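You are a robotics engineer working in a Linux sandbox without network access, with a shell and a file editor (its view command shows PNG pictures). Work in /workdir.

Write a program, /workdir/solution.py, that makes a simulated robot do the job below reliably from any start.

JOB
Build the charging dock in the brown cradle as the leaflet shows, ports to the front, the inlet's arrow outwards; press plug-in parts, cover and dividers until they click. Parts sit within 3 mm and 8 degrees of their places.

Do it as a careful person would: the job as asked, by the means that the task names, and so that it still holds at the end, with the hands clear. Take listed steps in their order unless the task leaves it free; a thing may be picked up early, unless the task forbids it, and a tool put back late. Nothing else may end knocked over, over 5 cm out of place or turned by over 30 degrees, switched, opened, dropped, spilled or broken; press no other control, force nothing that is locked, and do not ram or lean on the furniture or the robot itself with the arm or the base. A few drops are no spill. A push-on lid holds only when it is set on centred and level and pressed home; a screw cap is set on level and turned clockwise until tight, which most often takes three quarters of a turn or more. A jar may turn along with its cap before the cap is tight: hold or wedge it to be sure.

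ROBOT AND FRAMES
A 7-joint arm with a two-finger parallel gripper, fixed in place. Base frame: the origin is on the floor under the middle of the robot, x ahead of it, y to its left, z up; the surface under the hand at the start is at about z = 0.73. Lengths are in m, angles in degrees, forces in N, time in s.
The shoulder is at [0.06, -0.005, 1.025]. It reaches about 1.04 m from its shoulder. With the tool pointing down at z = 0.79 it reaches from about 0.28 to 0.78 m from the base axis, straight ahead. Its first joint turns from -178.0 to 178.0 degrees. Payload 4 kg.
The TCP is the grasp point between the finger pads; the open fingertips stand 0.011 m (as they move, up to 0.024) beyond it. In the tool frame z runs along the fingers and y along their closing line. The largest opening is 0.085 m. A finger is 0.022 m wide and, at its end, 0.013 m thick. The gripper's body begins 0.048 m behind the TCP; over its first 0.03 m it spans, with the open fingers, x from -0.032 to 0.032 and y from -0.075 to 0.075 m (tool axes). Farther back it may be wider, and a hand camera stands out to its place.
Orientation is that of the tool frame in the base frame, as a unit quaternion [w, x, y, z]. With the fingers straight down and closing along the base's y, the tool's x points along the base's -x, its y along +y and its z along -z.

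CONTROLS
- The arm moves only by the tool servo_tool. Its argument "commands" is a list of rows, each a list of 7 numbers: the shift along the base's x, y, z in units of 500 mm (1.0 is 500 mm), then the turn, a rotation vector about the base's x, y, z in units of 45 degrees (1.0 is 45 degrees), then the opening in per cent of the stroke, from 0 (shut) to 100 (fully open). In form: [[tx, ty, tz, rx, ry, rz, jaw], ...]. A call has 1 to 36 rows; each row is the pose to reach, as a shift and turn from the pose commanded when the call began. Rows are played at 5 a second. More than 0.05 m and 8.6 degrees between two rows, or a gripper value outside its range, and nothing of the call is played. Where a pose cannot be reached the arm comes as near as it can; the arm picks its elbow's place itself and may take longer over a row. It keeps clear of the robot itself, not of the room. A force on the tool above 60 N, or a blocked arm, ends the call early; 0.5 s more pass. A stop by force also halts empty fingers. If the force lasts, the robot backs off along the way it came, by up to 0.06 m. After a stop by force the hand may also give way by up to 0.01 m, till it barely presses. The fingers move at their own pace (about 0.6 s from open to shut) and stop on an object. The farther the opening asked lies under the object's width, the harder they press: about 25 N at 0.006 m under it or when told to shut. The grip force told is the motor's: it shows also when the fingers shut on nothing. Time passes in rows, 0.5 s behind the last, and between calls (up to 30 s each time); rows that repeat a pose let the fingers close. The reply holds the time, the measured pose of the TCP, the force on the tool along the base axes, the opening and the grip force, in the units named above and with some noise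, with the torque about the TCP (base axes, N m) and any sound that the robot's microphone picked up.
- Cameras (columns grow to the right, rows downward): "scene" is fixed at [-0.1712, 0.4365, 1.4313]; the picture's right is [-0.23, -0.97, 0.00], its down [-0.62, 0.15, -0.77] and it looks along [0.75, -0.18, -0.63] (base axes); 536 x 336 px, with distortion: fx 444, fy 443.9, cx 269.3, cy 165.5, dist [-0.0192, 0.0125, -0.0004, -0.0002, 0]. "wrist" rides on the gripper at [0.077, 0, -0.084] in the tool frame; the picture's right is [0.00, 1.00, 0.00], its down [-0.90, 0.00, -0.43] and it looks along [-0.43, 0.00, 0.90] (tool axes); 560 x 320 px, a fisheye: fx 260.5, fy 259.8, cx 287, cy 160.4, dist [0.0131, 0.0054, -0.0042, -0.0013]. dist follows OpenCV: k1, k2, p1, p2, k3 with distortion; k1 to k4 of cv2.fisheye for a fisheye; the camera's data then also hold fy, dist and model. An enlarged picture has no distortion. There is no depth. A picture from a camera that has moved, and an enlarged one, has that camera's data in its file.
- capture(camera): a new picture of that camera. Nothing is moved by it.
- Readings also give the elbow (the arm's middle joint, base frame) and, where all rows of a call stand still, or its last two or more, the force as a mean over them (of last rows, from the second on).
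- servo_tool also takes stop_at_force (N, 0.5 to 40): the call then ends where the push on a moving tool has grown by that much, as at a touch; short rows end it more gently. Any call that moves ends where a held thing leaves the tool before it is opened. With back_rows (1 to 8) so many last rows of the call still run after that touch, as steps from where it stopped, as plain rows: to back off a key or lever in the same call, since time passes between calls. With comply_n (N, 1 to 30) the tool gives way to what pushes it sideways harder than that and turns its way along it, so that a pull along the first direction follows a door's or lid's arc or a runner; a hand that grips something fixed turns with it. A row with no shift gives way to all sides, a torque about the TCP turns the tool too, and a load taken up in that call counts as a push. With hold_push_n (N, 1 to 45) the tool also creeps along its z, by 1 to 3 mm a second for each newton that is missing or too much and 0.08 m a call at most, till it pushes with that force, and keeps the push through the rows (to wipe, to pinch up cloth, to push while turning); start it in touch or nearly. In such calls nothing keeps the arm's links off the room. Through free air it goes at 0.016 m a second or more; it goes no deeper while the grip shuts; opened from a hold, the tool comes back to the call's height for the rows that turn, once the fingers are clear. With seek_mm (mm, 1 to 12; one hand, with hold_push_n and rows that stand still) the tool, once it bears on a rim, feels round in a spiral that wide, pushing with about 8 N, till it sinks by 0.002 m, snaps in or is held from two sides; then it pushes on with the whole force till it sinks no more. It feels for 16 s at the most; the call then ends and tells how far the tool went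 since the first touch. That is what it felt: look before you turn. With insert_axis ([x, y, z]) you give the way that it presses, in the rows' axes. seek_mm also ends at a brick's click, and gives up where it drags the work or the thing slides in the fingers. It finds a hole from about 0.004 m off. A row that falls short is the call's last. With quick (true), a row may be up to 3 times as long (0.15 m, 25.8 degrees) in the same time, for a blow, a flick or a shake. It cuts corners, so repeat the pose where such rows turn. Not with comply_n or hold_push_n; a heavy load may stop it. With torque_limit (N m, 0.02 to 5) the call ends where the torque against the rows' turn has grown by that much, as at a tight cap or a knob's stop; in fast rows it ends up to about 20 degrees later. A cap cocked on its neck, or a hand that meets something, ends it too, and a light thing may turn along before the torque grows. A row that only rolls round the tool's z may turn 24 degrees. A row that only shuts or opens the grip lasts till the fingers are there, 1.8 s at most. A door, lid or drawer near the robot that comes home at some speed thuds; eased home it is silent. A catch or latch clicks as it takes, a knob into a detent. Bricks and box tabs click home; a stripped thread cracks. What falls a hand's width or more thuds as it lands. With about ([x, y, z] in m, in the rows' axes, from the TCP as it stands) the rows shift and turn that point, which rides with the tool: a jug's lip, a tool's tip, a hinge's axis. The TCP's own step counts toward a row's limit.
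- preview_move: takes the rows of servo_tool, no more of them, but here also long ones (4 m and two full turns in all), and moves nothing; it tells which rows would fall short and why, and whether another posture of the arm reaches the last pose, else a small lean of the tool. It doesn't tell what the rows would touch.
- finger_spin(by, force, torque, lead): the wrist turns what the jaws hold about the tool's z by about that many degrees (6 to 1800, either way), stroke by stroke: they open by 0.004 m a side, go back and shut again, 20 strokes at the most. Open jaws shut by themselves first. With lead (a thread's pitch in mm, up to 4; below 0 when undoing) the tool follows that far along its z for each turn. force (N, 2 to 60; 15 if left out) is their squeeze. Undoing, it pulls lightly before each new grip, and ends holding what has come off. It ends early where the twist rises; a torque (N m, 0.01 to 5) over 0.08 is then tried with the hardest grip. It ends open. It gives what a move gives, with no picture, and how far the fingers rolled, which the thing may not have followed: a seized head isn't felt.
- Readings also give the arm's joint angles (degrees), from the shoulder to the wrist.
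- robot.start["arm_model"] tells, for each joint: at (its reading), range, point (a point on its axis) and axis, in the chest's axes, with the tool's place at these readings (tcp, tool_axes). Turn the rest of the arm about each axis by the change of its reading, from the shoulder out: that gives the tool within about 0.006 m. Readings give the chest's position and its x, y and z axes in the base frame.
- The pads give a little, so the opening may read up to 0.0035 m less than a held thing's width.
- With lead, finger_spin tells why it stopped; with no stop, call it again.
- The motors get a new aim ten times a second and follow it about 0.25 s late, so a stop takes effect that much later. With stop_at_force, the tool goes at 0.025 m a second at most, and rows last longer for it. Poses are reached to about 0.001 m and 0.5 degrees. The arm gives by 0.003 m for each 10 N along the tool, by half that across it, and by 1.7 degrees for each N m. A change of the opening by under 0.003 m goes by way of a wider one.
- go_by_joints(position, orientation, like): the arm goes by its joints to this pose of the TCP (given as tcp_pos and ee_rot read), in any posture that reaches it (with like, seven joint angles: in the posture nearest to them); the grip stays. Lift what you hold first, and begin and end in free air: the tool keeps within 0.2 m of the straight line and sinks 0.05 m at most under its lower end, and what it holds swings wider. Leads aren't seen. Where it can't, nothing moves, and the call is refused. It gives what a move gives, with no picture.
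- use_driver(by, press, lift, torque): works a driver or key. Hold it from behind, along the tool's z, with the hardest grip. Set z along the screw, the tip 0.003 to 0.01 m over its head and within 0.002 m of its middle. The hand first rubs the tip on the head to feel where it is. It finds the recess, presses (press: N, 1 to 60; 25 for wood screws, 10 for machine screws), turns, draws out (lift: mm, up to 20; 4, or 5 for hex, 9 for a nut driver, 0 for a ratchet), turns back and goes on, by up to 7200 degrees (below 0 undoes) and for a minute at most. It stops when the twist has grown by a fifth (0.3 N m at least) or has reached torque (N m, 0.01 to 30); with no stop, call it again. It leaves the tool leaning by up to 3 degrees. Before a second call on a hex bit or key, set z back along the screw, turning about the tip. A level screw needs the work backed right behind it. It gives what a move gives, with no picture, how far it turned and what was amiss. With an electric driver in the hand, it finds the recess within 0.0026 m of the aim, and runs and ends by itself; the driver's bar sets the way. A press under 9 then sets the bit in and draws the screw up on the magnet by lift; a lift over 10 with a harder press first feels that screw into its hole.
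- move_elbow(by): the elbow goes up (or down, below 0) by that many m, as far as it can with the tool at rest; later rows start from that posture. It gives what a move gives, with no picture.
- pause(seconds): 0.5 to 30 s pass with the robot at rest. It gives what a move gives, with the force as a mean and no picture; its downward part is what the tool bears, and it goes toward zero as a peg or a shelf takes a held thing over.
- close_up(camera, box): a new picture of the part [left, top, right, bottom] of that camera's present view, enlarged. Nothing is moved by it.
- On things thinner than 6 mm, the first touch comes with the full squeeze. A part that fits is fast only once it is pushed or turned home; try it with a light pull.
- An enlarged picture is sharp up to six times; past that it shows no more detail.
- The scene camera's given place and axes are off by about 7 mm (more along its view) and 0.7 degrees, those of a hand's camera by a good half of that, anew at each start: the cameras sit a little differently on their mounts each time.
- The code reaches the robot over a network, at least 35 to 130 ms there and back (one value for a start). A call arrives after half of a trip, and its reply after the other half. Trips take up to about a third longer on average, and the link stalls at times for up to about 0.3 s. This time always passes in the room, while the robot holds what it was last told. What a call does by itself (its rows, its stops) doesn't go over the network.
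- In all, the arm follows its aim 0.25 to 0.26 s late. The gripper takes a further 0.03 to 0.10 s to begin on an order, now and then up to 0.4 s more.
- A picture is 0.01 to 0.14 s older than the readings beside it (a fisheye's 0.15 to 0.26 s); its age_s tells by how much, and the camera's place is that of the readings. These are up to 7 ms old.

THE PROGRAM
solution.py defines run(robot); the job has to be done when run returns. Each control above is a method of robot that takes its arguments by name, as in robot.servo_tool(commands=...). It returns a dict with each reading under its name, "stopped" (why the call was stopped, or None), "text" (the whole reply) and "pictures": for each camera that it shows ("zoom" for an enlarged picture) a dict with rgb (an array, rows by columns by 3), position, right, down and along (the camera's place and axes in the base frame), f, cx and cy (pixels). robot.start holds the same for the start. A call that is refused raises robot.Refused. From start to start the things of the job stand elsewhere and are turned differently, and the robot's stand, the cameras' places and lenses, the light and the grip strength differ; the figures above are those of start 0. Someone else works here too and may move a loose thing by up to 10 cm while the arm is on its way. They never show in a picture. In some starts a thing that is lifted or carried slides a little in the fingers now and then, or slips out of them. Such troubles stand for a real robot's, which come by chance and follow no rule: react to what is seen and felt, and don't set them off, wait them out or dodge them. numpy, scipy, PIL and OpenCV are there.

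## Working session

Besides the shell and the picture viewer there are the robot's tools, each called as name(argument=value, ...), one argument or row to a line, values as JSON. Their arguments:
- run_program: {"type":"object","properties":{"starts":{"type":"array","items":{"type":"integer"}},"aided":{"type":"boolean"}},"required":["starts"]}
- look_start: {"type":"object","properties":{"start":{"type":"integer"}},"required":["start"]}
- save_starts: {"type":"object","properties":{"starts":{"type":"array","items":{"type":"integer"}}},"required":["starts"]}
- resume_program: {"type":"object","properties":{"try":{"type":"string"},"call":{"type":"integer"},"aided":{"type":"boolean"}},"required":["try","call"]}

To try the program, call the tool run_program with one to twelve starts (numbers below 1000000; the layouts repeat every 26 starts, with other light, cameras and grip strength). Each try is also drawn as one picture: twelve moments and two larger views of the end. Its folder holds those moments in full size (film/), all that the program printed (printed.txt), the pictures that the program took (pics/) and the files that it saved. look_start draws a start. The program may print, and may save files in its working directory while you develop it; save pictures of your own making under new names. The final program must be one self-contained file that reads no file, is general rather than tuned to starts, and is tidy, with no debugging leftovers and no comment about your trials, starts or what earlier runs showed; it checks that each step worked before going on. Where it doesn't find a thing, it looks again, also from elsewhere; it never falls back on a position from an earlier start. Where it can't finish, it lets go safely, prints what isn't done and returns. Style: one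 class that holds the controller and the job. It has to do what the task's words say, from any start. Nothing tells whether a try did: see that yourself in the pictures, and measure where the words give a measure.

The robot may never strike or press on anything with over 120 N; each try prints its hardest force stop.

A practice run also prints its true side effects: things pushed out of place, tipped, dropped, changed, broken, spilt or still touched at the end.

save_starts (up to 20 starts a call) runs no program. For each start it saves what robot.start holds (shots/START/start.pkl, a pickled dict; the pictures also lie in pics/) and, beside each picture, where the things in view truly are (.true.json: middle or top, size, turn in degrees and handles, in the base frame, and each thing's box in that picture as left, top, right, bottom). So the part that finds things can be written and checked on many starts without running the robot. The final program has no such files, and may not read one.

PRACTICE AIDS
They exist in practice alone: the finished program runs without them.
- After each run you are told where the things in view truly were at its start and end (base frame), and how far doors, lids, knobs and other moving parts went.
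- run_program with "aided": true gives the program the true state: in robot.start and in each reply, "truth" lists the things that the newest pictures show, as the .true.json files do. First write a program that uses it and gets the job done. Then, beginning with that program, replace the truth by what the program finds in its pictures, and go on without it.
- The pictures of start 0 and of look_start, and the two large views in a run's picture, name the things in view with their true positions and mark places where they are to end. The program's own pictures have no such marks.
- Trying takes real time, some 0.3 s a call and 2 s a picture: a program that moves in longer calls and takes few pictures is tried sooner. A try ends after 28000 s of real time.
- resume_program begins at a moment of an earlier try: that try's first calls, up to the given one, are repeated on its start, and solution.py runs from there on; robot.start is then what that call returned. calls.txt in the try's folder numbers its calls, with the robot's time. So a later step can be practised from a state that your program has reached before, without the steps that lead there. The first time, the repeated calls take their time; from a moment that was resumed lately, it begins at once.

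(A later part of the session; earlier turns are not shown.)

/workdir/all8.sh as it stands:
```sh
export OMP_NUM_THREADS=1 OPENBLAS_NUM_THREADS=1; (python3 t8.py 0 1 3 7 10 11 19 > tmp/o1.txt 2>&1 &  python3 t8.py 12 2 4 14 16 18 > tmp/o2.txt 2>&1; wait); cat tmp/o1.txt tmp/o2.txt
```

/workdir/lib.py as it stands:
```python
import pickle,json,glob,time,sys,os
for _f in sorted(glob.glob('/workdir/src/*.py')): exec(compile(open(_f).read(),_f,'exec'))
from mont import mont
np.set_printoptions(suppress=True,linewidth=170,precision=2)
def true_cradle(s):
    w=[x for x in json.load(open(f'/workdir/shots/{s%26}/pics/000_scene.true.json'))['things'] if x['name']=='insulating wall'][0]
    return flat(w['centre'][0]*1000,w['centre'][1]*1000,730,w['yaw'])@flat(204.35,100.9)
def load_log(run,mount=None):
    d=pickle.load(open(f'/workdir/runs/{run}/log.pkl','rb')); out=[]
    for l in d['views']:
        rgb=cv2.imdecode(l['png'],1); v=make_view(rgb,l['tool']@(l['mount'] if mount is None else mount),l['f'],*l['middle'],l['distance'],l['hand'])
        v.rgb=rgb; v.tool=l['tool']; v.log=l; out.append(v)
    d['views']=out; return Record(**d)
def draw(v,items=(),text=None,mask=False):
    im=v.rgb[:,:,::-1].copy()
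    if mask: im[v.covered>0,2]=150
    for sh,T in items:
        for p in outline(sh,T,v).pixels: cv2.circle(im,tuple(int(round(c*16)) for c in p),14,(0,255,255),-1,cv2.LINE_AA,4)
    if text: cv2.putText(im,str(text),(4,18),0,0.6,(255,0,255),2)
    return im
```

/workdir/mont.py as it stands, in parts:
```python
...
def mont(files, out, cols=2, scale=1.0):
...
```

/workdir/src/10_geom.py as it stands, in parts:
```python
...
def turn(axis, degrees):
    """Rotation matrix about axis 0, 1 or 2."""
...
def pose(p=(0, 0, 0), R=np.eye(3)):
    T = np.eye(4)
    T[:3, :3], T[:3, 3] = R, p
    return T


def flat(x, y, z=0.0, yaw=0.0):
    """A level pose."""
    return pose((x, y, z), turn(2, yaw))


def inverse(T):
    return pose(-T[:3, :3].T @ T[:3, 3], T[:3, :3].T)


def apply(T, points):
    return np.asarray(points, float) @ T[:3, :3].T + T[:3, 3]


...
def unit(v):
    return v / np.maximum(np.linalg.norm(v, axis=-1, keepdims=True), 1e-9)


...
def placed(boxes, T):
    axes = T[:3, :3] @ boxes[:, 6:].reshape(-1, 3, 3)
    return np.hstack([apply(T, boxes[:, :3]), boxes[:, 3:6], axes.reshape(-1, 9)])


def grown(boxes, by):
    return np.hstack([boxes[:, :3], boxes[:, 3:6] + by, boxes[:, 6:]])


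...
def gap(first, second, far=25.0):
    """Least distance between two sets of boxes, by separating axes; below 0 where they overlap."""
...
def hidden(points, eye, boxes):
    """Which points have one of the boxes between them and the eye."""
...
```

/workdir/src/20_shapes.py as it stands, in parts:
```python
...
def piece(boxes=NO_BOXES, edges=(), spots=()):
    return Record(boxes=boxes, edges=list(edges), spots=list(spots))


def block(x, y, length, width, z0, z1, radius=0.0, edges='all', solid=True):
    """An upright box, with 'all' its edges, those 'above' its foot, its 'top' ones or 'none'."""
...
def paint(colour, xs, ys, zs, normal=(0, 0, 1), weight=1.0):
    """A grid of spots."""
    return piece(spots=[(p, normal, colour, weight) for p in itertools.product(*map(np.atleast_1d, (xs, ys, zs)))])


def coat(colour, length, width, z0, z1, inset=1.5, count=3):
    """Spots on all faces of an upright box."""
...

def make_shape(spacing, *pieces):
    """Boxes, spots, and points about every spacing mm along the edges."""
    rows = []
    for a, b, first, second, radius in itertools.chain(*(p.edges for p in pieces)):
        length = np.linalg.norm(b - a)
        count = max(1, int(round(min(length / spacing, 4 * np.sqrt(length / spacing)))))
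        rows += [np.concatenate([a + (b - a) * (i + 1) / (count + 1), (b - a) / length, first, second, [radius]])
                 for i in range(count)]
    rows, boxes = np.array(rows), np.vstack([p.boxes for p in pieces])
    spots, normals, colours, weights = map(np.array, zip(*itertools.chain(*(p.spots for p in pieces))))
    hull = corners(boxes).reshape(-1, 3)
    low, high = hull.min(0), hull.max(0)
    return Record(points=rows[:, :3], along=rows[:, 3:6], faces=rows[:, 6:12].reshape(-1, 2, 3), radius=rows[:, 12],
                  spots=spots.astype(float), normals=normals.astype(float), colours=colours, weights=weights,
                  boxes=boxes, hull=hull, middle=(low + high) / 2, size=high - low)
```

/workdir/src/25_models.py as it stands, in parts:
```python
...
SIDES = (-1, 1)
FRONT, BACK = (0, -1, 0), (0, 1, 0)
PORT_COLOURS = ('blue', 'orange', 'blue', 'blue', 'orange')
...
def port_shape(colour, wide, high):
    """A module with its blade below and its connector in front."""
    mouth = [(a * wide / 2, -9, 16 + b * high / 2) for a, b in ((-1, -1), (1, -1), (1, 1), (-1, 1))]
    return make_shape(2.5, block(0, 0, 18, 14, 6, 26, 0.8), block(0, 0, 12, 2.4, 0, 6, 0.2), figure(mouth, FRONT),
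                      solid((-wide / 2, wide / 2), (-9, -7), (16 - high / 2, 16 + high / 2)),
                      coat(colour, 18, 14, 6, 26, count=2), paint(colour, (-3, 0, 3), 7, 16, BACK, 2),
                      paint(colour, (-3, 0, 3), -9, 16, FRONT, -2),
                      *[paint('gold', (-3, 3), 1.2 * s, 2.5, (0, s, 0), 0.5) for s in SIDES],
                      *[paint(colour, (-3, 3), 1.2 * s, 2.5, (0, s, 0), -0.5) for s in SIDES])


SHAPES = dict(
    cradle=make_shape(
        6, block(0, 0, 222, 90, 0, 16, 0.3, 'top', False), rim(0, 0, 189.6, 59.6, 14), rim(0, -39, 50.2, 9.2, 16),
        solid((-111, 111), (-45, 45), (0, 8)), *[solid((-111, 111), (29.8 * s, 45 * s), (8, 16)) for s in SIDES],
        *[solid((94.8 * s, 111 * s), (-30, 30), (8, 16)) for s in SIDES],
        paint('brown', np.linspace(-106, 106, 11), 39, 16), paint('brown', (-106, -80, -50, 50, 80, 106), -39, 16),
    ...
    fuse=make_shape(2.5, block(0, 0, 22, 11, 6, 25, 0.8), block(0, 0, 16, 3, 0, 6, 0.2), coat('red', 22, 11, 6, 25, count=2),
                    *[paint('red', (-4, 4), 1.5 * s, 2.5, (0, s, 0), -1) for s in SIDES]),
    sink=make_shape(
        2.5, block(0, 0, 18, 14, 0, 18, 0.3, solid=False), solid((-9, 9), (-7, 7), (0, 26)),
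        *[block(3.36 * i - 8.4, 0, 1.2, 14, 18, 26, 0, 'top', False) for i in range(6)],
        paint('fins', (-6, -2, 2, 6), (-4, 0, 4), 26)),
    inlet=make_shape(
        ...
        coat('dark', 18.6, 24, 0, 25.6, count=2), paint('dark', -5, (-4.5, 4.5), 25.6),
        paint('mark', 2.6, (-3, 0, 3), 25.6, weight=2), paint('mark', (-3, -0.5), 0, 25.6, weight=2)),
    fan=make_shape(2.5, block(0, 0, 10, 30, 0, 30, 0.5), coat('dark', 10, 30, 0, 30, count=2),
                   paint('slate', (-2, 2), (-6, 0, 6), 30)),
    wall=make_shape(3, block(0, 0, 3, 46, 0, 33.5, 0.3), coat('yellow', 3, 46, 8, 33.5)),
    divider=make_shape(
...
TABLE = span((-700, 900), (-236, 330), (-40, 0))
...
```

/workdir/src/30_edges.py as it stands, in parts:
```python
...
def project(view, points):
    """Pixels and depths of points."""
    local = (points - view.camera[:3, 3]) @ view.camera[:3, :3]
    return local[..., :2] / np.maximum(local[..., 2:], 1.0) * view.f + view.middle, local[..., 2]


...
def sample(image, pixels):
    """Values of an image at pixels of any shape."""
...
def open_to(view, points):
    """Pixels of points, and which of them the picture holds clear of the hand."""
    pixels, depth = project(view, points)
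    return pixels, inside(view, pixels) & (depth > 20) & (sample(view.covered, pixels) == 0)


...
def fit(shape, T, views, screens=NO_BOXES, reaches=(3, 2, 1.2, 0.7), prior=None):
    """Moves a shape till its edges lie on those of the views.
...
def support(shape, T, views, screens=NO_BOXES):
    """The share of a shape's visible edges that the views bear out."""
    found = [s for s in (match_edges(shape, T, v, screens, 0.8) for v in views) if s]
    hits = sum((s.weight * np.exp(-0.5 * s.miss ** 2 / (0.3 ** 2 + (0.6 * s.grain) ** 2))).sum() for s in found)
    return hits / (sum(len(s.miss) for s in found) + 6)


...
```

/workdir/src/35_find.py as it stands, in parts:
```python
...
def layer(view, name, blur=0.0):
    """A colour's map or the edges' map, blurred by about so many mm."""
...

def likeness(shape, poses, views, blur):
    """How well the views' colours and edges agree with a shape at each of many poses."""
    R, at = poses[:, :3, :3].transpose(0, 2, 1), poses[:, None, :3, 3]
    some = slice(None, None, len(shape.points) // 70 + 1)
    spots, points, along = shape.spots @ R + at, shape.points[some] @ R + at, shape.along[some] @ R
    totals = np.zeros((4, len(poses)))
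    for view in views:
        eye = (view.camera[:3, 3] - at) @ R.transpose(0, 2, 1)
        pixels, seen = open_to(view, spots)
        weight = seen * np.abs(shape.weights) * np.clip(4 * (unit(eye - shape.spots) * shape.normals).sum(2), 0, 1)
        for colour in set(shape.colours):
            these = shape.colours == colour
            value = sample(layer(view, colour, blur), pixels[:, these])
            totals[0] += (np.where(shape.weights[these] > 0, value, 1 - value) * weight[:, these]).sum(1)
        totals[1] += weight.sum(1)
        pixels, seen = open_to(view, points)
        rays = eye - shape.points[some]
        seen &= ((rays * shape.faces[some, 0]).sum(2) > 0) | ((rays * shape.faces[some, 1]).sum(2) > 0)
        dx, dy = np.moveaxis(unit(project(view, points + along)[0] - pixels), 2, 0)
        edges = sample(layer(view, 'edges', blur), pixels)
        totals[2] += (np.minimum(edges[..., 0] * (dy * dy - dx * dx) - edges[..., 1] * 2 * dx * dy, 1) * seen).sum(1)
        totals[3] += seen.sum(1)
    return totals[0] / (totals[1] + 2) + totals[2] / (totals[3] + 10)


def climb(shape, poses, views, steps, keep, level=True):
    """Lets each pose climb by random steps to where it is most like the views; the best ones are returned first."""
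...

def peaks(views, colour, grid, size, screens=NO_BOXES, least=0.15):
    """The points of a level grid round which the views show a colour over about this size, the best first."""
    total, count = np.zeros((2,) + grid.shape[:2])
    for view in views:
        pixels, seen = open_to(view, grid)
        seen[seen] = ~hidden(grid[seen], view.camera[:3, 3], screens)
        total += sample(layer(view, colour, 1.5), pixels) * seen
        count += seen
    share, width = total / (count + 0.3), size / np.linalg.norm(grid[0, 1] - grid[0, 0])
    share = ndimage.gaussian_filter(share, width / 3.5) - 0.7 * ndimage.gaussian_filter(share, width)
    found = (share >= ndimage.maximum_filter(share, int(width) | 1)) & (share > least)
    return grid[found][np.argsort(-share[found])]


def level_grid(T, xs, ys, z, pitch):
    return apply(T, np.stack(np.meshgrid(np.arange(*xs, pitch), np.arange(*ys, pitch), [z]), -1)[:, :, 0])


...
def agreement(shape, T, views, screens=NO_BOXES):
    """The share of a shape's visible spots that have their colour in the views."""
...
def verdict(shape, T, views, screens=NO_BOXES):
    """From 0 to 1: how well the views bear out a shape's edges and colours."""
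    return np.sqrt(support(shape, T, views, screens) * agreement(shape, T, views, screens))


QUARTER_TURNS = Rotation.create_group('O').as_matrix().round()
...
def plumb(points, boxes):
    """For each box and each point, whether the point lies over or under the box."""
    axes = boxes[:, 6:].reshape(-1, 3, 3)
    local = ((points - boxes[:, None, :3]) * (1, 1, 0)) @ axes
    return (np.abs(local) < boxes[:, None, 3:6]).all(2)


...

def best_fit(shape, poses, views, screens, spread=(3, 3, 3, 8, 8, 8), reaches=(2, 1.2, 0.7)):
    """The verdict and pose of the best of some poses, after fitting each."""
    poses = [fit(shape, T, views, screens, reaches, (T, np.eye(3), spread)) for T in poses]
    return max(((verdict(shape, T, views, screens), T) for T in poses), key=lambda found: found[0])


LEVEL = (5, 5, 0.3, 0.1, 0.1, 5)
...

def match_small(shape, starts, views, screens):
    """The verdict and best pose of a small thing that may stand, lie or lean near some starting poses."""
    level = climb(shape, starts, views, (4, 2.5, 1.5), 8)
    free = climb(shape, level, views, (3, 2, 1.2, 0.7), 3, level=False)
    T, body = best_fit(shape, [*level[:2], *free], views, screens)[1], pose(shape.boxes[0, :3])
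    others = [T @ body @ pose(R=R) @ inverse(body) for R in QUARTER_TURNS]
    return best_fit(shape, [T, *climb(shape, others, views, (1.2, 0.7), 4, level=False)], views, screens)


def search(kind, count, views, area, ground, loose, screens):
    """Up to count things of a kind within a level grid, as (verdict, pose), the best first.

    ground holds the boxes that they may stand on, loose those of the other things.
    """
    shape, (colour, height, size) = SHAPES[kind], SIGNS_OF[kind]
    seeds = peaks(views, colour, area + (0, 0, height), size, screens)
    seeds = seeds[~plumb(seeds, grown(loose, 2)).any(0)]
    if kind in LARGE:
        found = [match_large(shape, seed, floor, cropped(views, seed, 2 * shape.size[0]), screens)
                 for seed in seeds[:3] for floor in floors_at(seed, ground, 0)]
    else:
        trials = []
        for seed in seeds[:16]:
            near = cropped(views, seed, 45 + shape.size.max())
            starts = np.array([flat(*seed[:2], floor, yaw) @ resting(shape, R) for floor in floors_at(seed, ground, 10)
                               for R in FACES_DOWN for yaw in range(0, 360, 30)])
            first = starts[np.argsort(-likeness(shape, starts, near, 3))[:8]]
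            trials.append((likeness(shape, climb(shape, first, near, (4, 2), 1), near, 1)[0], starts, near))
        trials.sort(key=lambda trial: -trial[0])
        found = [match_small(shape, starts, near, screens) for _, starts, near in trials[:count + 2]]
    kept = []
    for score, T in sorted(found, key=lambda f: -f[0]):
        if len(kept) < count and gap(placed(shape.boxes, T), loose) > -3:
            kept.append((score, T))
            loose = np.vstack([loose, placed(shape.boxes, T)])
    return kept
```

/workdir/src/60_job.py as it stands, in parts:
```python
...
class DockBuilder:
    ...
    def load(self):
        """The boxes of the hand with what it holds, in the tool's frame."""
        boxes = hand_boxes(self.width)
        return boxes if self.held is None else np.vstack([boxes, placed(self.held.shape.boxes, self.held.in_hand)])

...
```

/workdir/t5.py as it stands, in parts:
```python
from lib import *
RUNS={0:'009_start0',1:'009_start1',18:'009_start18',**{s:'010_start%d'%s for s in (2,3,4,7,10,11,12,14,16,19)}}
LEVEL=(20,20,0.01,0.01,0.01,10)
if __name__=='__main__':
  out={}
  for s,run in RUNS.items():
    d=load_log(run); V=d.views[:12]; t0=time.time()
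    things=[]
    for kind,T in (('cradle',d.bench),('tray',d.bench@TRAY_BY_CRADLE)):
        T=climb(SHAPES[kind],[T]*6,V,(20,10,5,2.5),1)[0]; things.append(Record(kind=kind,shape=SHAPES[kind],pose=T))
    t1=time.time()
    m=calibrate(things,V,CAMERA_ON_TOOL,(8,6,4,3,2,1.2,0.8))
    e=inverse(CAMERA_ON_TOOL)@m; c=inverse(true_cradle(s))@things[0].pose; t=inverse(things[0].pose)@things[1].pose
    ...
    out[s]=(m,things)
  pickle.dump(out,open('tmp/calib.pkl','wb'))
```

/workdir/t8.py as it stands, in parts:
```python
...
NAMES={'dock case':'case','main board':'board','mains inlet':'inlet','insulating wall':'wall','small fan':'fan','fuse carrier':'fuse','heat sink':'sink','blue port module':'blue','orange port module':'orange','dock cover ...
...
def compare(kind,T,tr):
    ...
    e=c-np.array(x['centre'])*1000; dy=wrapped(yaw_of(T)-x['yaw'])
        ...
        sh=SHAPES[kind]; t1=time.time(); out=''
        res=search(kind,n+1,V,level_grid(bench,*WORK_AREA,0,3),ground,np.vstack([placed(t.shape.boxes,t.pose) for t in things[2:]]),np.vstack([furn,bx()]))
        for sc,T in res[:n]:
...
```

View /workdir/tmp/a.png

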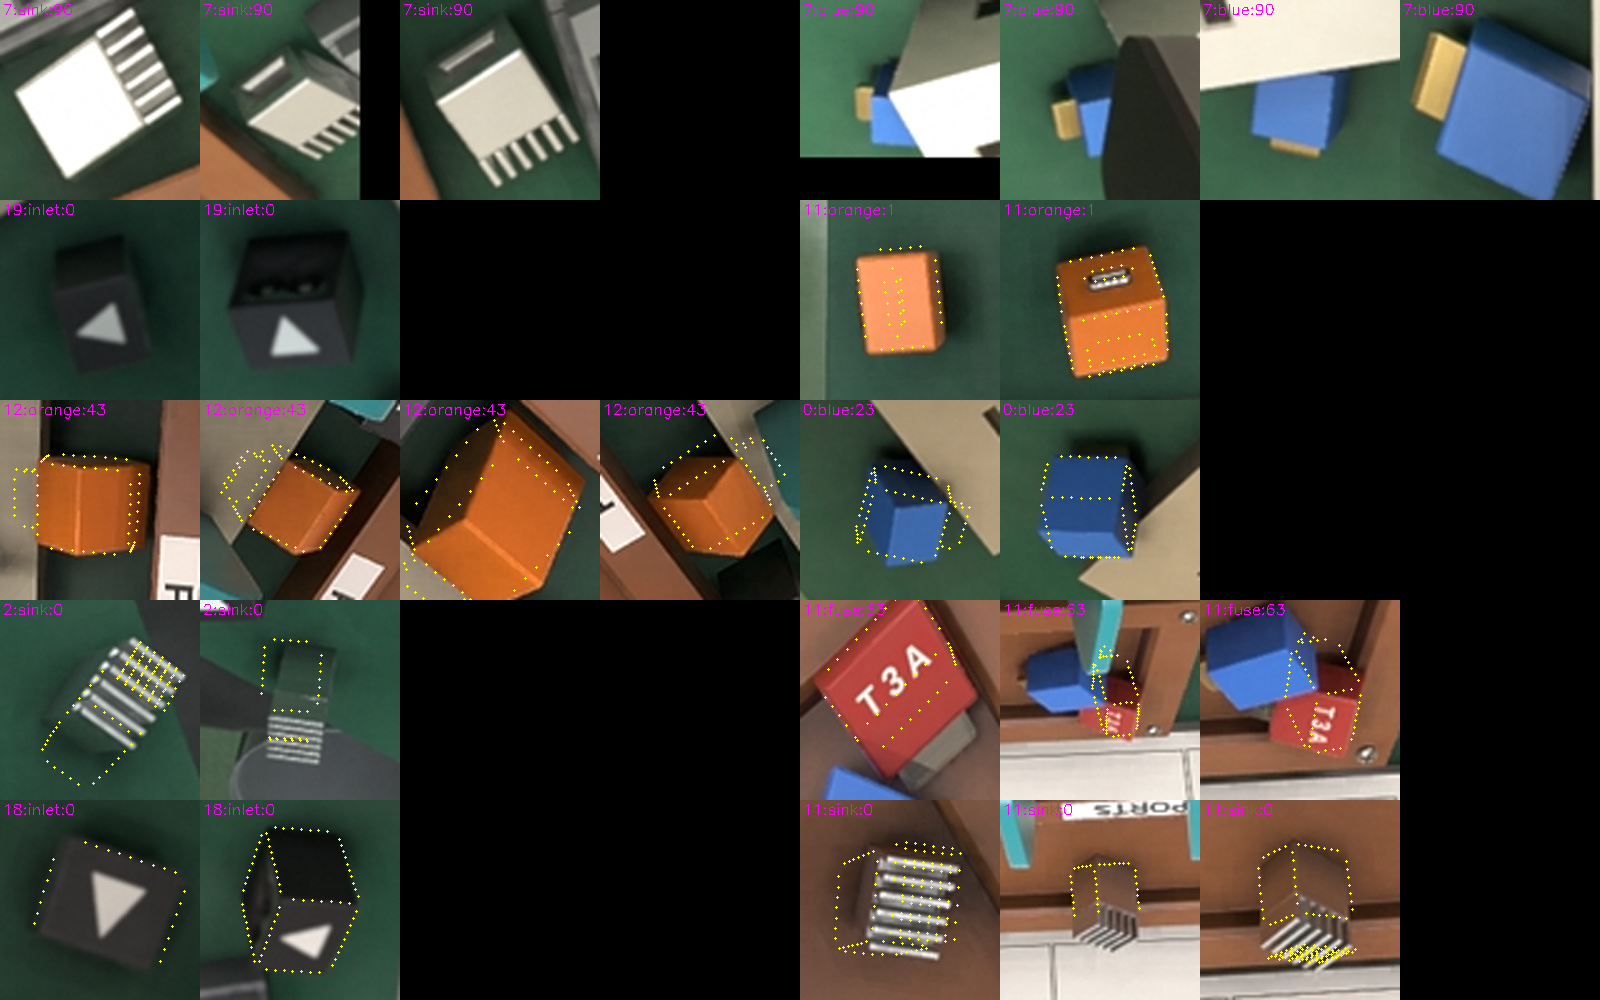

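```bash
cd /workdir && python3 - <<'E'
s=open('src/20_shapes.py').read()
s=s.replace('''def make_shape(spacing, *pieces):
    """Boxes, spots, and points about every spacing mm along the edges."""
    rows = []
    for a, b, first, second, radius in itertools.chain(*(p.edges for p in pieces)):
        length = np.linalg.norm(b - a)
        count = max(1, int(round(min(length / spacing, 4 * np.sqrt(length / spacing)))))
        rows += [np.concatenate([a + (b - a) * (i + 1) / (count + 1), (b - a) / length, first, second, [radius]])
                 for i in range(count)]
''','''def make_shape(spacing, *pieces, skin=None):
    """Boxes, spots, and points about every spacing mm along the edges; skin is the colour of the first piece."""
    rows = []
    for number, part in enumerate(pieces):
        for a, b, first, second, radius in part.edges:
            length = np.linalg.norm(b - a)
            count = max(1, int(round(min(length / spacing, 4 * np.sqrt(length / spacing)))))
            rows += [[*(a + (b - a) * (i + 1) / (count + 1)), *(b - a) / length, *first, *second, radius, number]
                     for i in range(count)]
''').replace("boxes=boxes, hull=hull, middle=(low + high) / 2, size=high - low)","boxes=boxes, hull=hull, middle=(low + high) / 2, size=high - low, skin=skin,\n                  body=np.nonzero(rows[:, 13] == 0)[0])")
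open('src/20_shapes.py','w').write(s)

s=open('src/25_models.py').read()
s=s.replace("""*[paint(colour, (-3, 3), 1.2 * s, 2.5, (0, s, 0), -0.5) for s in SIDES])""","""*[paint(colour, (-3, 3), 1.2 * s, 2.5, (0, s, 0), -1) for s in SIDES],
                      paint(colour, (-3, 0, 3), 0, 0, DOWN, -2), skin=colour)""")
s=s.replace("FRONT, BACK = (0, -1, 0), (0, 1, 0)","FRONT, BACK, DOWN = (0, -1, 0), (0, 1, 0), (0, 0, -1)")
s=s.replace("""(0, s, 0), -1) for s in SIDES]),
    sink""","""(0, s, 0), -1) for s in SIDES],
                    paint('red', (-4, 0, 4), 0, 0, DOWN, -2), skin='red'),
    sink""")
s=s.replace("""*[block(3.36 * i - 8.4, 0, 1.2, 14, 18, 26, 0, 'top', False) for i in range(6)],
        paint('fins', (-6, -2, 2, 6), (-4, 0, 4), 26)),""","""*[block(3.36 * i - 8.4, 0, 1.2, 14, 18, 26, 0, 'above', False) for i in range(6)],
        paint('fins', (-6, -2, 2, 6), (-4, 0, 4), 26), *[paint('fins', (-5, 0, 5), 7 * s, 23, (0, s, 0), 0.5) for s in SIDES]),""")
s=s.replace("paint('mark', (-3, -0.5), 0, 25.6, weight=2)),","paint('mark', (-3, -0.5), 0, 25.6, weight=2),\n        paint('mark', (-3, 3), (-3, 3), 0, DOWN, -1), paint('slate', 0, (-9, 9), 0, DOWN), skin='dark'),")
s=s.replace("paint('slate', (-2, 2), (-6, 0, 6), 30))","paint('slate', (-2, 2), (-6, 0, 6), 30), skin='dark')")
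s=s.replace("coat('yellow', 3, 46, 8, 33.5))","coat('yellow', 3, 46, 8, 33.5), skin='yellow')")
open('src/25_models.py','w').write(s)

s=open('src/35_find.py').read()
s=s.replace('''def likeness(shape, poses, views, blur):''','''def contrast(shape, poses, view, blur):
    """For many poses: how far the skin's colour ends at each point of the body's silhouette, and which points count."""
    R, at = poses[:, :3, :3].transpose(0, 2, 1), poses[:, None, :3, 3]
    points, faces = shape.points[shape.body[::2]], shape.faces[shape.body[::2]]
    rays = (view.camera[:3, 3] - at) @ R.transpose(0, 2, 1) - points
    (inner, seen), (outer, clear) = (
        open_to(view, (points + faces.sum(1) * (shape.radius[0] / 1.2 + side * max(blur, 1))) @ R + at) for side in SIDES)
    skin = layer(view, shape.skin, blur)
    seen &= clear & (((rays * faces[:, 0]).sum(2) > 0) != ((rays * faces[:, 1]).sum(2) > 0))
    return (sample(skin, inner) - sample(skin, outer)) * seen, seen


def likeness(shape, poses, views, blur):''')
s=s.replace("totals = np.zeros((4, len(poses)))","totals = np.zeros((6, len(poses)))")
s=s.replace('''    return totals[0] / (totals[1] + 2) + totals[2] / (totals[3] + 10)''','''        if shape.skin:
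            totals[4:] += np.sum(contrast(shape, poses, view, blur), 2)
    return totals[0] / (totals[1] + 2) + totals[2] / (totals[3] + 10) + totals[4] / (totals[5] + 5)''')
s=s.replace('''    return np.sqrt(support(shape, T, views, screens) * agreement(shape, T, views, screens))
''','''    shares = [support(shape, T, views, screens), agreement(shape, T, views, screens)]
    if shape.skin:
        totals, points = np.array([0.0, 3.0]), apply(T, shape.points[shape.body[::2]])
        for view in views:
            totals += np.concatenate(contrast(shape, T[None], view, 0)) @ ~hidden(points, view.camera[:3, 3], screens)
        shares.append(np.clip(1.15 * totals[0] / totals[1], 0, 1))
    return np.prod(shares) ** (1 / len(shares))
''')
a=s.index("def best_fit"); b=s.index("LEVEL = ")
s=s[:a]+'''def footing(shape, T, ground, loose):
    """From 0 to 1: how likely it is that a thing rests like this."""
    boxes = placed(shape.boxes, T)
    afloat, sunk = gap(boxes, np.vstack([ground, loose]), 10), -gap(boxes, ground[:1], 1)
    leaning = np.abs(T[2, :3]).max() < 0.96
    return (1 - 0.03 * np.clip(max(afloat, sunk) - 1, 0, 8)) * (1 - 0.04 * leaning) * (1 - 0.04 * (T[2, 2] < 0.98))


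def best_fit(shape, poses, views, screens, spread=(3, 3, 3, 8, 8, 8), reaches=(2, 1.2, 0.7), odds=lambda T: 1):
    """The verdict and pose of the best of some poses, after fitting each."""
    poses = [fit(shape, T, views, screens, reaches, (T, np.eye(3), spread)) for T in poses]
    return max(((verdict(shape, T, views, screens) * odds(T), T) for T in poses), key=lambda found: found[0])


'''+s[b:]
a=s.index("def match_small"); b=s.index("def search")
s=s[:a]+'''def match_small(shape, starts, views, screens, odds):
    """The verdict and best pose of a small thing that may stand, lie or lean near some starting poses."""
    level = climb(shape, starts, views, (4, 2.5, 1.5), 12)
    upright = climb(shape, starts[starts[:, 2, 2] > 0.9], views, (4, 2.5, 1.5, 0.8), 2)
    free = climb(shape, [*level, *upright], views, (4, 3, 2, 1.2, 0.7), 3, level=False)
    score, T = max(best_fit(shape, [*level[:2], *free], views, screens, odds=odds),
                   best_fit(shape, upright, views, screens, LEVEL, odds=odds), key=lambda found: found[0])
    if score > 0.45:
        body = pose(shape.boxes[0, :3])
        others = [T @ body @ pose(R=R) @ inverse(body) for R in QUARTER_TURNS]
        others = [(verdict(shape, U, views, screens) * odds(U), U) for U in others]
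        others = [U for _, U in sorted(others, key=lambda found: -found[0])[:8]]
        score, T = max((score, T), best_fit(shape, others, views, screens, odds=odds), key=lambda found: found[0])
    return score, T


'''+s[b:]
s=s.replace("found = [match_small(shape, starts, near, screens) for _, starts, near in trials[:count + 2]]","found = [match_small(shape, starts, near, screens, lambda T: footing(shape, T, ground, loose))\n                 for _, starts, near in trials[:count + 2]]")
s=s.replace("seeds = seeds[~plumb(seeds, grown(loose, 2)).any(0)]","seeds = seeds[~plumb(seeds, loose).any(0)]")
s=s.replace("least=0.15)","least=0.1)")
open('src/35_find.py','w').write(s)
E
sed -i 's/search(kind,n+1,/search(kind,n+(kind not in LARGE),/' t8.py; bash all8.sh
```

```text
start 0 [0.94 0.58 0.46 0.43 0.53] cover 0.79(e0.7 y180 t0 BAD t0); case 0.87; board 0.77; blue 0.82 0.76 0.73; orange 0.86 0.78 [0.47]; fuse 0.82; inlet 0.80 [0.41]; fan 0.64 [0.50]; sink 0.86 0.81 [0.44]; 89s
start 1 [0.89 0.59 0.53 0.74 0.66] cover 0.91; case 0.80; board 0.81; blue 0.83 0.80 0.67 [0.29]; orange 0.75 0.72 [0.36]; fuse 0.81; inlet 0.71 [0.54]; fan 0.84 [0.68]; sink 0.85 0.68(e3.0 y-0 t6 BAD t0) [0.59]; 76s
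start 3 [0.91 0.82 0.75 0.8  0.85] cover 0.92; case 0.87; board 0.84; blue 0.84 0.83 0.75; orange 0.86 0.80(e0.6 y-16 t-1 BAD t90) [0.30]; fuse 0.84; inlet 0.81 [0.62]; fan 0.78 [0.55]; sink 0.91 0.87 [0.60]; 80s
start 7 [0.93 0.77 0.46 0.53 0.73] cover 0.84(e0.9 y180 t0 BAD t0); case 0.78; board 0.66; blue 0.89 0.77 0.73(e6.5 y179 t2 BAD t90); orange 0.83 0.75 [0.44]; fuse 0.80; inlet 0.75 [0.43]; fan 0.67 [0.42]; sink 0.83 0.69(e1.9 y2 t-9 BAD t90) [0.49]; 75s
start 10 [0.83 0.74 0.67 0.66 0.73] cover 0.86; case 0.82; board 0.69; blue 0.76 0.76 0.68; orange 0.74 0.68 [0.35]; fuse 0.83; inlet 0.88 [0.52]; fan 0.89 [0.55]; sink 0.83 0.80 [0.60]; 66s
start 11 [0.92 0.69 0.6  0.54 0.73] cover 0.88; case 0.84; board 0.84; blue 0.86 0.84 0.76; orange 0.86 0.82 [0.43]; fuse 0.61(e4.4 y-1 t23 BAD t63); inlet 0.85 [0.52]; fan 0.88 [0.55]; sink 0.79 0.67 [0.52]; 74s
start 19 [0.81 0.79 0.77 0.69 0.78] cover 0.89; case 0.83; board 0.79; blue 0.77 0.75 0.75; orange 0.84 0.76 [0.45]; fuse 0.77; inlet 0.81 [0.49]; fan 0.77 [0.52]; sink 0.67 0.63 [0.58]; 65s
start 12 [0.93 0.79 0.74 0.73 0.82] cover 0.90; case 0.91; board 0.84; blue 0.89 0.86 0.80; orange 0.84 0.63(e5.9 y180 t45 BAD t43) [0.47]; fuse 0.88; inlet 0.61 [0.50]; fan 0.83 [0.51]; sink 0.89 0.84 [0.66]; 81s
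start 2 [0.72 0.76 0.77 0.76 0.7 ] cover 0.96; case 0.86; board 0.76; blue 0.81 0.81 0.71; orange 0.75 0.75 [0.56]; fuse 0.83; inlet 0.86 [0.48]; fan 0.85(e2.9 y-1 t0 BAD t0) [0.38]; sink 0.81 0.64 [0.63]; 72s
start 4 [0.9  0.78 0.75 0.7  0.76] cover 0.93(e0.7 y-180 t0 BAD t0); case 0.81; board 0.77; blue 0.83 0.82 0.62; orange 0.85 0.84 [0.44]; fuse 0.81; inlet 0.79 [0.53]; fan 0.88 [0.64]; sink 0.86 0.83 [0.55]; 71s
start 14 [0.93 0.81 0.79 0.78 0.84] cover 0.90(e0.3 y-180 t0 BAD t0); case 0.85; board 0.87; blue 0.81 0.81 0.75; orange 0.89(e677.5 y118 t-1 BAD t1) 0.81 [0.49]; fuse 0.77; inlet 0.76 [0.51]; fan 0.83 [0.53]; sink 0.89 0.85 [0.59]; 74s
start 16 [0.91 0.78 0.84 0.79 0.79] cover 0.96(e1.2 y180 t0 BAD t0); case 0.84; board 0.85; blue 0.82 0.82 0.80; orange 0.91 0.77 [0.36]; fuse 0.82; inlet 0.84 [0.54]; fan 0.72 [0.40]; sink 0.86 0.85 [0.50]; 59s
start 18 [0.78 0.72 0.53 0.69 0.81] cover 0.90; case 0.80; board 0.81; blue 0.85 0.80 0.78; orange 0.85 0.80 [0.64]; fuse 0.81; inlet 0.79 [0.69]; fan 0.70 [0.37]; sink 0.75 0.67 [0.59]; 73s
```

```bash
cd /workdir && cat > t11.py <<'E'
from t8 import *
cal=pickle.load(open('tmp/calib.pkl','rb')); out=[]
for s in map(int,sys.argv[1:]):
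    m,things=cal[s]; d=load_log(RUNS[s],m); th=pickle.load(open('tmp/things%d.pkl'%s,'rb')); bench=th[0].pose; o='%d:'%s
    for i in range(12,len(d.views)-1,2):
        V=d.views[i:i+2]; x=V[0].log['tag']; kind=NAMES[x['name']]; c=np.array(x['centre'])*1000; t0=time.time()
        others=[t for t in th if np.linalg.norm(apply(t.pose,t.shape.middle)-c)>9]
        bx=lambda L:np.vstack([placed(SHAPES[t.kind].boxes,t.pose) for t in L])
        r=search(kind,1,V,level_grid(flat(c[0],c[1],730),(-36,37),(-36,37),0,2),np.vstack([placed(TABLE,bench),bx(th[:2])]),bx(others[2:]),bx(others))
        if not r: o+=' %s MISSING'%kind; continue
        sc,T=r[0]; e,dy,dt,_=compare(kind,T,[dict(x,kind=kind)]); sh=SHAPES[kind]
        o+=' %s %.2f (s%.2f a%.2f) e%.1f y%.0f t%.0f/%d %.0fs;'%(kind,sc,support(sh,T,V,bx(others)),agreement(sh,T,V,bx(others)),np.linalg.norm(e),dy,dt,x['tilt'],time.time()-t0)
        out.append((s,i,kind,T))
    print(o)
pickle.dump(out,open('tmp/close%s.pkl'%sys.argv[1],'wb'))
E
export OMP_NUM_THREADS=1 OPENBLAS_NUM_THREADS=1; (python3 t11.py 0 1 3 7 10 11 19 > tmp/o1.txt 2>&1 &  python3 t11.py 12 2 4 14 16 18 > tmp/o2.txt 2>&1; wait); cat tmp/o1.txt tmp/o2.txt; cat dims.py
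```

```text
0: fan 0.69 (s0.70 a0.75) e1.2 y1 t1/0 2s; sink 0.90 (s0.86 a0.93) e1.1 y-0 t0/0 2s; blue 0.77 (s0.82 a0.79) e1.0 y-0 t-1/23 2s;
1: fan 0.74 (s0.64 a0.95) e0.5 y0 t1/0 4s; sink 0.91 (s0.88 a0.95) e1.5 y0 t0/0 1s; blue 0.57 (s0.46 a0.60) e5.2 y1 t-14/16 2s;
3: fan 0.86 (s0.79 a0.97) e0.5 y0 t1/0 5s; fuse 0.87 (s0.85 a0.78) e1.1 y-0 t1/0 1s; blue 0.82 (s0.73 a0.86) e0.6 y-0 t1/78 2s; orange 0.82 (s0.75 a0.74) e0.2 y2 t-0/1 2s;
7: inlet 0.88 (s0.78 a0.96) e1.0 y2 t2/0 2s; fuse 0.76 (s0.69 a0.72) e2.1 y-1 t2/0 1s; blue 0.83 (s0.69 a0.96) e0.2 y2 t-1/90 2s; orange 0.95 (s0.90 a0.96) e1.0 y0 t0/1 2s;
10: inlet 0.92 (s0.82 a0.96) e1.9 y1 t1/0 2s; fan 0.85 (s0.81 a0.97) e0.9 y0 t0/0 2s; fuse 0.86 (s0.76 a0.84) e1.5 y-1 t0/0 1s; sink 0.85 (s0.85 a0.93) e2.5 y1 t0/0 2s;
11: inlet 0.77 (s0.75 a0.97) e2.0 y1 t0/0 4s; fan 0.86 (s0.75 a0.96) e0.9 y-1 t1/0 2s; fuse 0.79 (s0.71 a0.95) e0.9 y1 t1/63 2s; blue 0.86 (s0.80 a0.89) e0.5 y0 t1/78 2s;
19: inlet 0.77 (s0.70 a0.95) e1.6 y-2 t2/0 6s; fan 0.76 (s0.75 a0.97) e1.1 y-1 t1/0 6s; sink 0.88 (s0.83 a0.95) e1.4 y-0 t1/0 1s; orange 0.90 (s0.90 a0.88) e1.4 y0 t0/1 2s;
12: fan 0.83 (s0.81 a0.91) e0.8 y-0 t1/0 6s; fuse 0.87 (s0.74 a0.89) e1.0 y-3 t1/0 1s; sink 0.89 (s0.83 a0.96) e1.0 y-0 t0/0 1s; blue 0.85 (s0.73 a0.95) e0.7 y-1 t-1/78 2s;
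2: inlet 0.78 (s0.73 a0.93) e0.6 y1 t1/0 3s; fuse 0.86 (s0.84 a0.76) e0.5 y-1 t-1/1 1s; sink 0.91 (s0.90 a0.94) e1.8 y-0 t0/0 2s; blue 0.78 (s0.69 a0.69) e2.1 y-177 t-2/4 2s;
4: fan 0.80 (s0.85 a0.94) e2.0 y0 t1/0 6s; sink 0.88 (s0.85 a0.91) e0.9 y-0 t0/0 2s; blue 0.81 (s0.75 a0.94) e1.1 y0 t0/90 2s;
14: fuse 0.85 (s0.84 a0.91) e0.9 y0 t-0/90 2s; blue 0.88 (s0.81 a0.97) e0.8 y0 t0/78 2s; orange 0.92 (s0.84 a0.94) e0.4 y-1 t1/1 2s;
16: inlet 0.82 (s0.80 a0.95) e1.6 y1 t2/0 4s; fan 0.81 (s0.81 a0.96) e1.3 y-0 t0/0 6s; orange 0.93 (s0.90 a0.93) e1.1 y-0 t0/1 2s; blue 0.90 (s0.86 a0.97) e0.7 y0 t-0/90 2s;
18: fan 0.75 (s0.80 a0.95) e1.9 y1 t0/0 3s; fuse 0.77 (s0.68 a0.75) e1.8 y-1 t1/0 2s; sink 0.77 (s0.65 a0.95) e3.0 y0 t2/0 4s; orange 0.89 (s0.80 a0.89) e0.2 y0 t-1/1 2s;
import pickle,sys,json
for f in ('10_geom','20_shapes','30_edges'): exec(open(f'src/{f}.py').read())
from scipy.optimize import least_squares
W=flat(403,423,730,-45)
def camT(p):
    return pose(p["position"]*1000-[0,0,1.5],Rotation.from_matrix(np.array([p['right'],p['down'],p['along']]).T).as_matrix())
def hand_boxes(w=85):
    tip=24.2-57.15+np.sqrt(57.15**2-(w/2-6.2)**2)
    return np.vstack([box((0,s*(w/2+7),tip-20),(24,16,42)) for s in(-1,1)]+[box((0,s*50,-45),(40,56,50)) for s in(-1,1)]+[box((0,0,-90),(76,90,84))])
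CAM=pose((77,0,-85.6),np.array([[0,1,0],[-0.9019,0,-0.4319],[-0.4319,0,0.9019]]).T)
LOG={}
for run in ('005','008'):
    for l in pickle.load(open(f'runs/{run}_start0/log.pkl','rb')):
        p=l['pic']; v=make_view(p['rgb'],inverse(W)@camT(p),p['f'],p['cx'],p['cy'],placed(grown(hand_boxes(),3),inverse(CAM))); v.nominal=v.camera.copy(); v.rgb=p['rgb']; v.box=l['box']
        LOG[run[2]+l['name']]=v
def draw(v,items):
    im=v.rgb[:,:,::-1].copy(); s=4
    for sh,T in items:
        o=outline(sh,T,v)
        for p in o.pixels: cv2.circle(im,tuple(int(round(c*16)) for c in p),16,(0,255,255),-1,cv2.LINE_AA,4)
    return im
def fixed_make(counts):
    def mk(spacing,*pieces):
        rows=[]; es=list(itertools.chain(*(p[1] for p in pieces)))
        if not counts:
            for a,b,*_ in es:
                L=np.linalg.norm(b-a); counts.append(max(1,int(round(min(L/spacing,4*np.sqrt(L/spacing))))))
        for (a,b,f,s,r),c in zip(es,counts):
            t=(np.arange(c)+1)[:,None]/(c+1); rows.append(np.hstack([a+(b-a)*t,np.tile(np.r_[unit(b-a),f,s,r],(c,1))]))
        rows=np.vstack(rows); boxes=np.vstack([p[0] for p in pieces]); hull=corners(boxes).reshape(-1,3)
        return Record(points=rows[:, :3], along=rows[:, 3:6], faces=rows[:, 6:12].reshape(-1, 2, 3), radius=rows[:, 12],boxes=boxes,middle=(hull.min(0)+hull.max(0))/2)
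    return mk
def solve(objs,mount,free_mount,reaches=(4,3,2,1.5,1,0.7,0.6,0.5)):
    # obj: Record(fn,par dict,free list,T list, views list per T, dof)
    for o in objs: o.counts=[]; o.mk=fixed_make(o.counts); o.par0=dict(o.par)
    for reach in reaches:
        for v in LOG.values(): v.camera=v.nominal@mount
        n=6+sum(len(o.free)+6*len(o.T) for o in objs); Js=[];ms=[];ss=[]; k=6; pri=np.zeros(n); pri[:6]=1/100 if free_mount else 1e9; g0=np.zeros(n)
        for o in objs:
            sh=o.fn(o.mk,Record(**o.par)); dP=[]
            for i,f in enumerate(o.free):
                q=dict(o.par); q[f]+=0.01; dP.append((o.fn(o.mk,Record(**q)).points-sh.points)/0.01); pri[k+i]=(1/2**2 if reach<2.5 else 1e3); g0[k+i]=-(o.par[f]-o.par0[f])*pri[k+i]
            k0=k; k+=len(o.free)
            for T,vs,lev in zip(o.T,o.views,o.level):
                pri[k:k+6]=[.01,.01,1e8,1e8,1e8,.01] if lev else 0.01
                for name in vs:
                    v=LOG[name]; s=match_edges(sh,T,v,getattr(o,'screens',NO_BOXES),reach)
                    if s is None: continue
                    J=np.zeros((len(s.miss),n)); J[:,k:k+6]=twist_rows(s,T[:3,3])
                    C=-twist_rows(s,v.camera[:3,3]); J[:,:3]=C[:,:3]@v.camera[:3,:3]; J[:,3:6]=C[:,3:]@v.camera[:3,:3]
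                    for i,d in enumerate(dP): J[:,k0+i]=((d[s.index]@T[:3,:3].T)*s.pull).sum(1)
                    Js.append(J); ss.append(s); s.name=name
                k+=6
        x=np.zeros(n)
        for slack in (3,1.5,1,1):
            H=np.diag(pri); g=g0.copy()
            for J,s in zip(Js,ss):
                w=robust_weights(s,s.miss-J@x,reach*slack); H+=J.T@(J*w[:,None]); g+=J.T@(w*s.miss)
            x=np.linalg.solve(H,g)
        mount=mount@pose(x[:3],rotation(x[3:6])); k=6; sd=np.sqrt(np.diag(np.linalg.inv(H)))
        for o in objs:
            o.sd={}
            for f in o.free: o.par[f]+=x[k]; o.sd[f]=sd[k]; k+=1
            for i,T in enumerate(o.T): o.T[i]=pose(T[:3,3]+x[k:k+3],rotation(x[k+3:k+6])@T[:3,:3]); k+=6
    for v in LOG.values(): v.camera=v.nominal@mount
    print('mount',mount[:3,3].round(2),rotation_vector(mount[:3,:3]).round(3),sd[:6].round(2))
    for o in objs:
        o.shape=o.fn(o.mk,Record(**o.par))
        print(o.fn.__name__,{f:round(float(o.par[f]),2) if o.sd[f]<0.25 else '%.1f?'%o.par[f] for f in o.free})
        for T,vs in zip(o.T,o.views): print('    ',T[:3,3].round(2),round(yaw_of(T),2),round(tilt_of(T),1),[round(float(support(o.shape,T,[LOG[n]])),2) for n in vs])
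    return mount
def obj(fn,par,fixed,*inst):
    return Record(fn=fn,par=par,free=[k for k in par if k not in fixed],T=[i[0] for i in inst],views=[i[1].split() for i in inst],level=[len(i)<3 for i in inst])
def cradle(mk,p): return mk(4,block(0,0,p.L,p.W,0,p.H,p.r,'top'),rim(0,0,p.iL,p.iW,p.iz),rim(0,p.ly,p.lL,p.lW,p.H))
def tray(mk,p):
    return mk(4,block(0,0,p.L,p.W,0,p.H,0,'top'),rim(-3*p.bp,p.by,p.aL,p.aW,p.H),rim(-p.bp,p.by,p.fL,p.fW,p.H),rim(-3.5*p.fp+p.fx,p.fy,p.uL,p.uW,p.H),
       *[rim(i*p.fp+p.fx,p.fy,p.sL,p.sW,p.H) for i in(-2.5,-1.5)],*[rim(i*p.fp+p.fx,p.fy,p.pL,p.pW,p.H) for i in(-.5,.5,1.5,2.5,3.5)])
if __name__=='__main__':
    for k in ('5cradle','5case','5case_l','5blue0','8fix7','8fix8','8leafr','5tray0'):
        v=LOG[k]; print(k,np.round(v.box,1),v.f,v.middle)
    c=obj(cradle,dict(L=222,W=90,H=16,r=0.3,iL=189,iW=59,iz=14.5,ly=-39,lL=50,lW=9),['r'],(flat(204,101),'5cradle 5cradle_l 5cradle_r 5cradle2 5cradle2_l 5cradle2_r 5leaf 8fix4 8fix5 8fix6 8fix8'))
    t=obj(tray,dict(L=347,W=111,H=14,bp=47,by=24,aL=20,aW=25.4,fL=11.6,fW=31.4,fp=41.1,fx=0,fy=-33,uL=17.2,uW=4,sL=19.4,sW=15.4,pL=13.4,pW=3.6),[],(flat(94,-24),'5tray0 5tray0b 5tray2 5wall 5case 5case2 8fix4 8fix5 8fix6 8fix7 8fix8'))
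    m=solve([c,t],np.eye(4),True)
    pickle.dump(m,open('tmp/mount.pkl','wb'))
```

```bash
cd /workdir && cat > t12.py <<'E'
from t8 import *
cal=pickle.load(open('tmp/calib.pkl','rb')); L=pickle.load(open('tmp/close0.pkl','rb'))+pickle.load(open('tmp/close12.pkl','rb'))
ims=[]; logs={}
def face(v,T,o,u,w,su,sw,k=9):
    a,b=np.meshgrid(np.arange(-su,su,1/k),np.arange(sw,-sw,-1/k)); P=apply(T,np.array(o)+a[...,None]*u+b[...,None]*np.array(w))
    im=sample(v.rgb[:,:,::-1].copy(),project(v,P)[0]).copy()
    for i in range(-int(su),int(su)+1): cv2.line(im,(int((su+i)*k),0),(int((su+i)*k),4+6*(i%5==0)),(255,255,255))
    for i in range(-int(sw),int(sw)+1): cv2.line(im,(0,int((sw+i)*k)),(4+6*(i%5==0),int((sw+i)*k)),(255,255,255))
    return im
for s,i,kind,T in L:
    if kind not in('blue','orange'): continue
    d=load_log(RUNS[s],cal[s][0]); x=d.views[i].log['tag']; V=d.views[i:i+2]
    if x['tilt']>30: continue
    T=pose(np.array(x['centre'])*1000,turn(2,x['yaw'])@turn(0,x['tilt']))@pose(-SHAPES[kind].middle)
    T=fit(make_shape(2.5,block(0,0,18,14,6,26,.8),paint('red',0,0,0)),T,V,reaches=(3,2,1.2,.7,.5))
    for v in V:
        e=unit(apply(inverse(T),v.camera[:3,3])-(0,0,16)); 
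        if e[1]<-0.2: ims.append(face(v,T,(0,-9,16),np.array([1,0,0]),(0,0,1),14,14)); print(s,kind,e)
        elif abs(e[0])>0.3: ims.append(face(v,T,(4.5*np.sign(e[0]),0,16),np.array([0,1,0]),(0,0,1),14,14)); print(s,kind,e,'side')
mont(ims,'tmp/a.png',6,1)
E
python3 t12.py
```

```text
0 blue [0.3  0.23 0.93] side
0 blue [0.49 0.73 0.48] side
1 blue [-0.63  0.23  0.75] side
3 orange [ 0.18 -0.39  0.9 ]
3 orange [-0.53 -0.34  0.78]
7 orange [-0.46  0.03  0.88] side
19 orange [-0.63 -0.14  0.76] side
2 blue [-0.05 -0.54  0.84]
2 blue [-0.68 -0.13  0.73] side
14 orange [ 0.63 -0.    0.77] side
16 orange [0.42 0.12 0.9 ] side
18 orange [0.64 0.43 0.63] side
```

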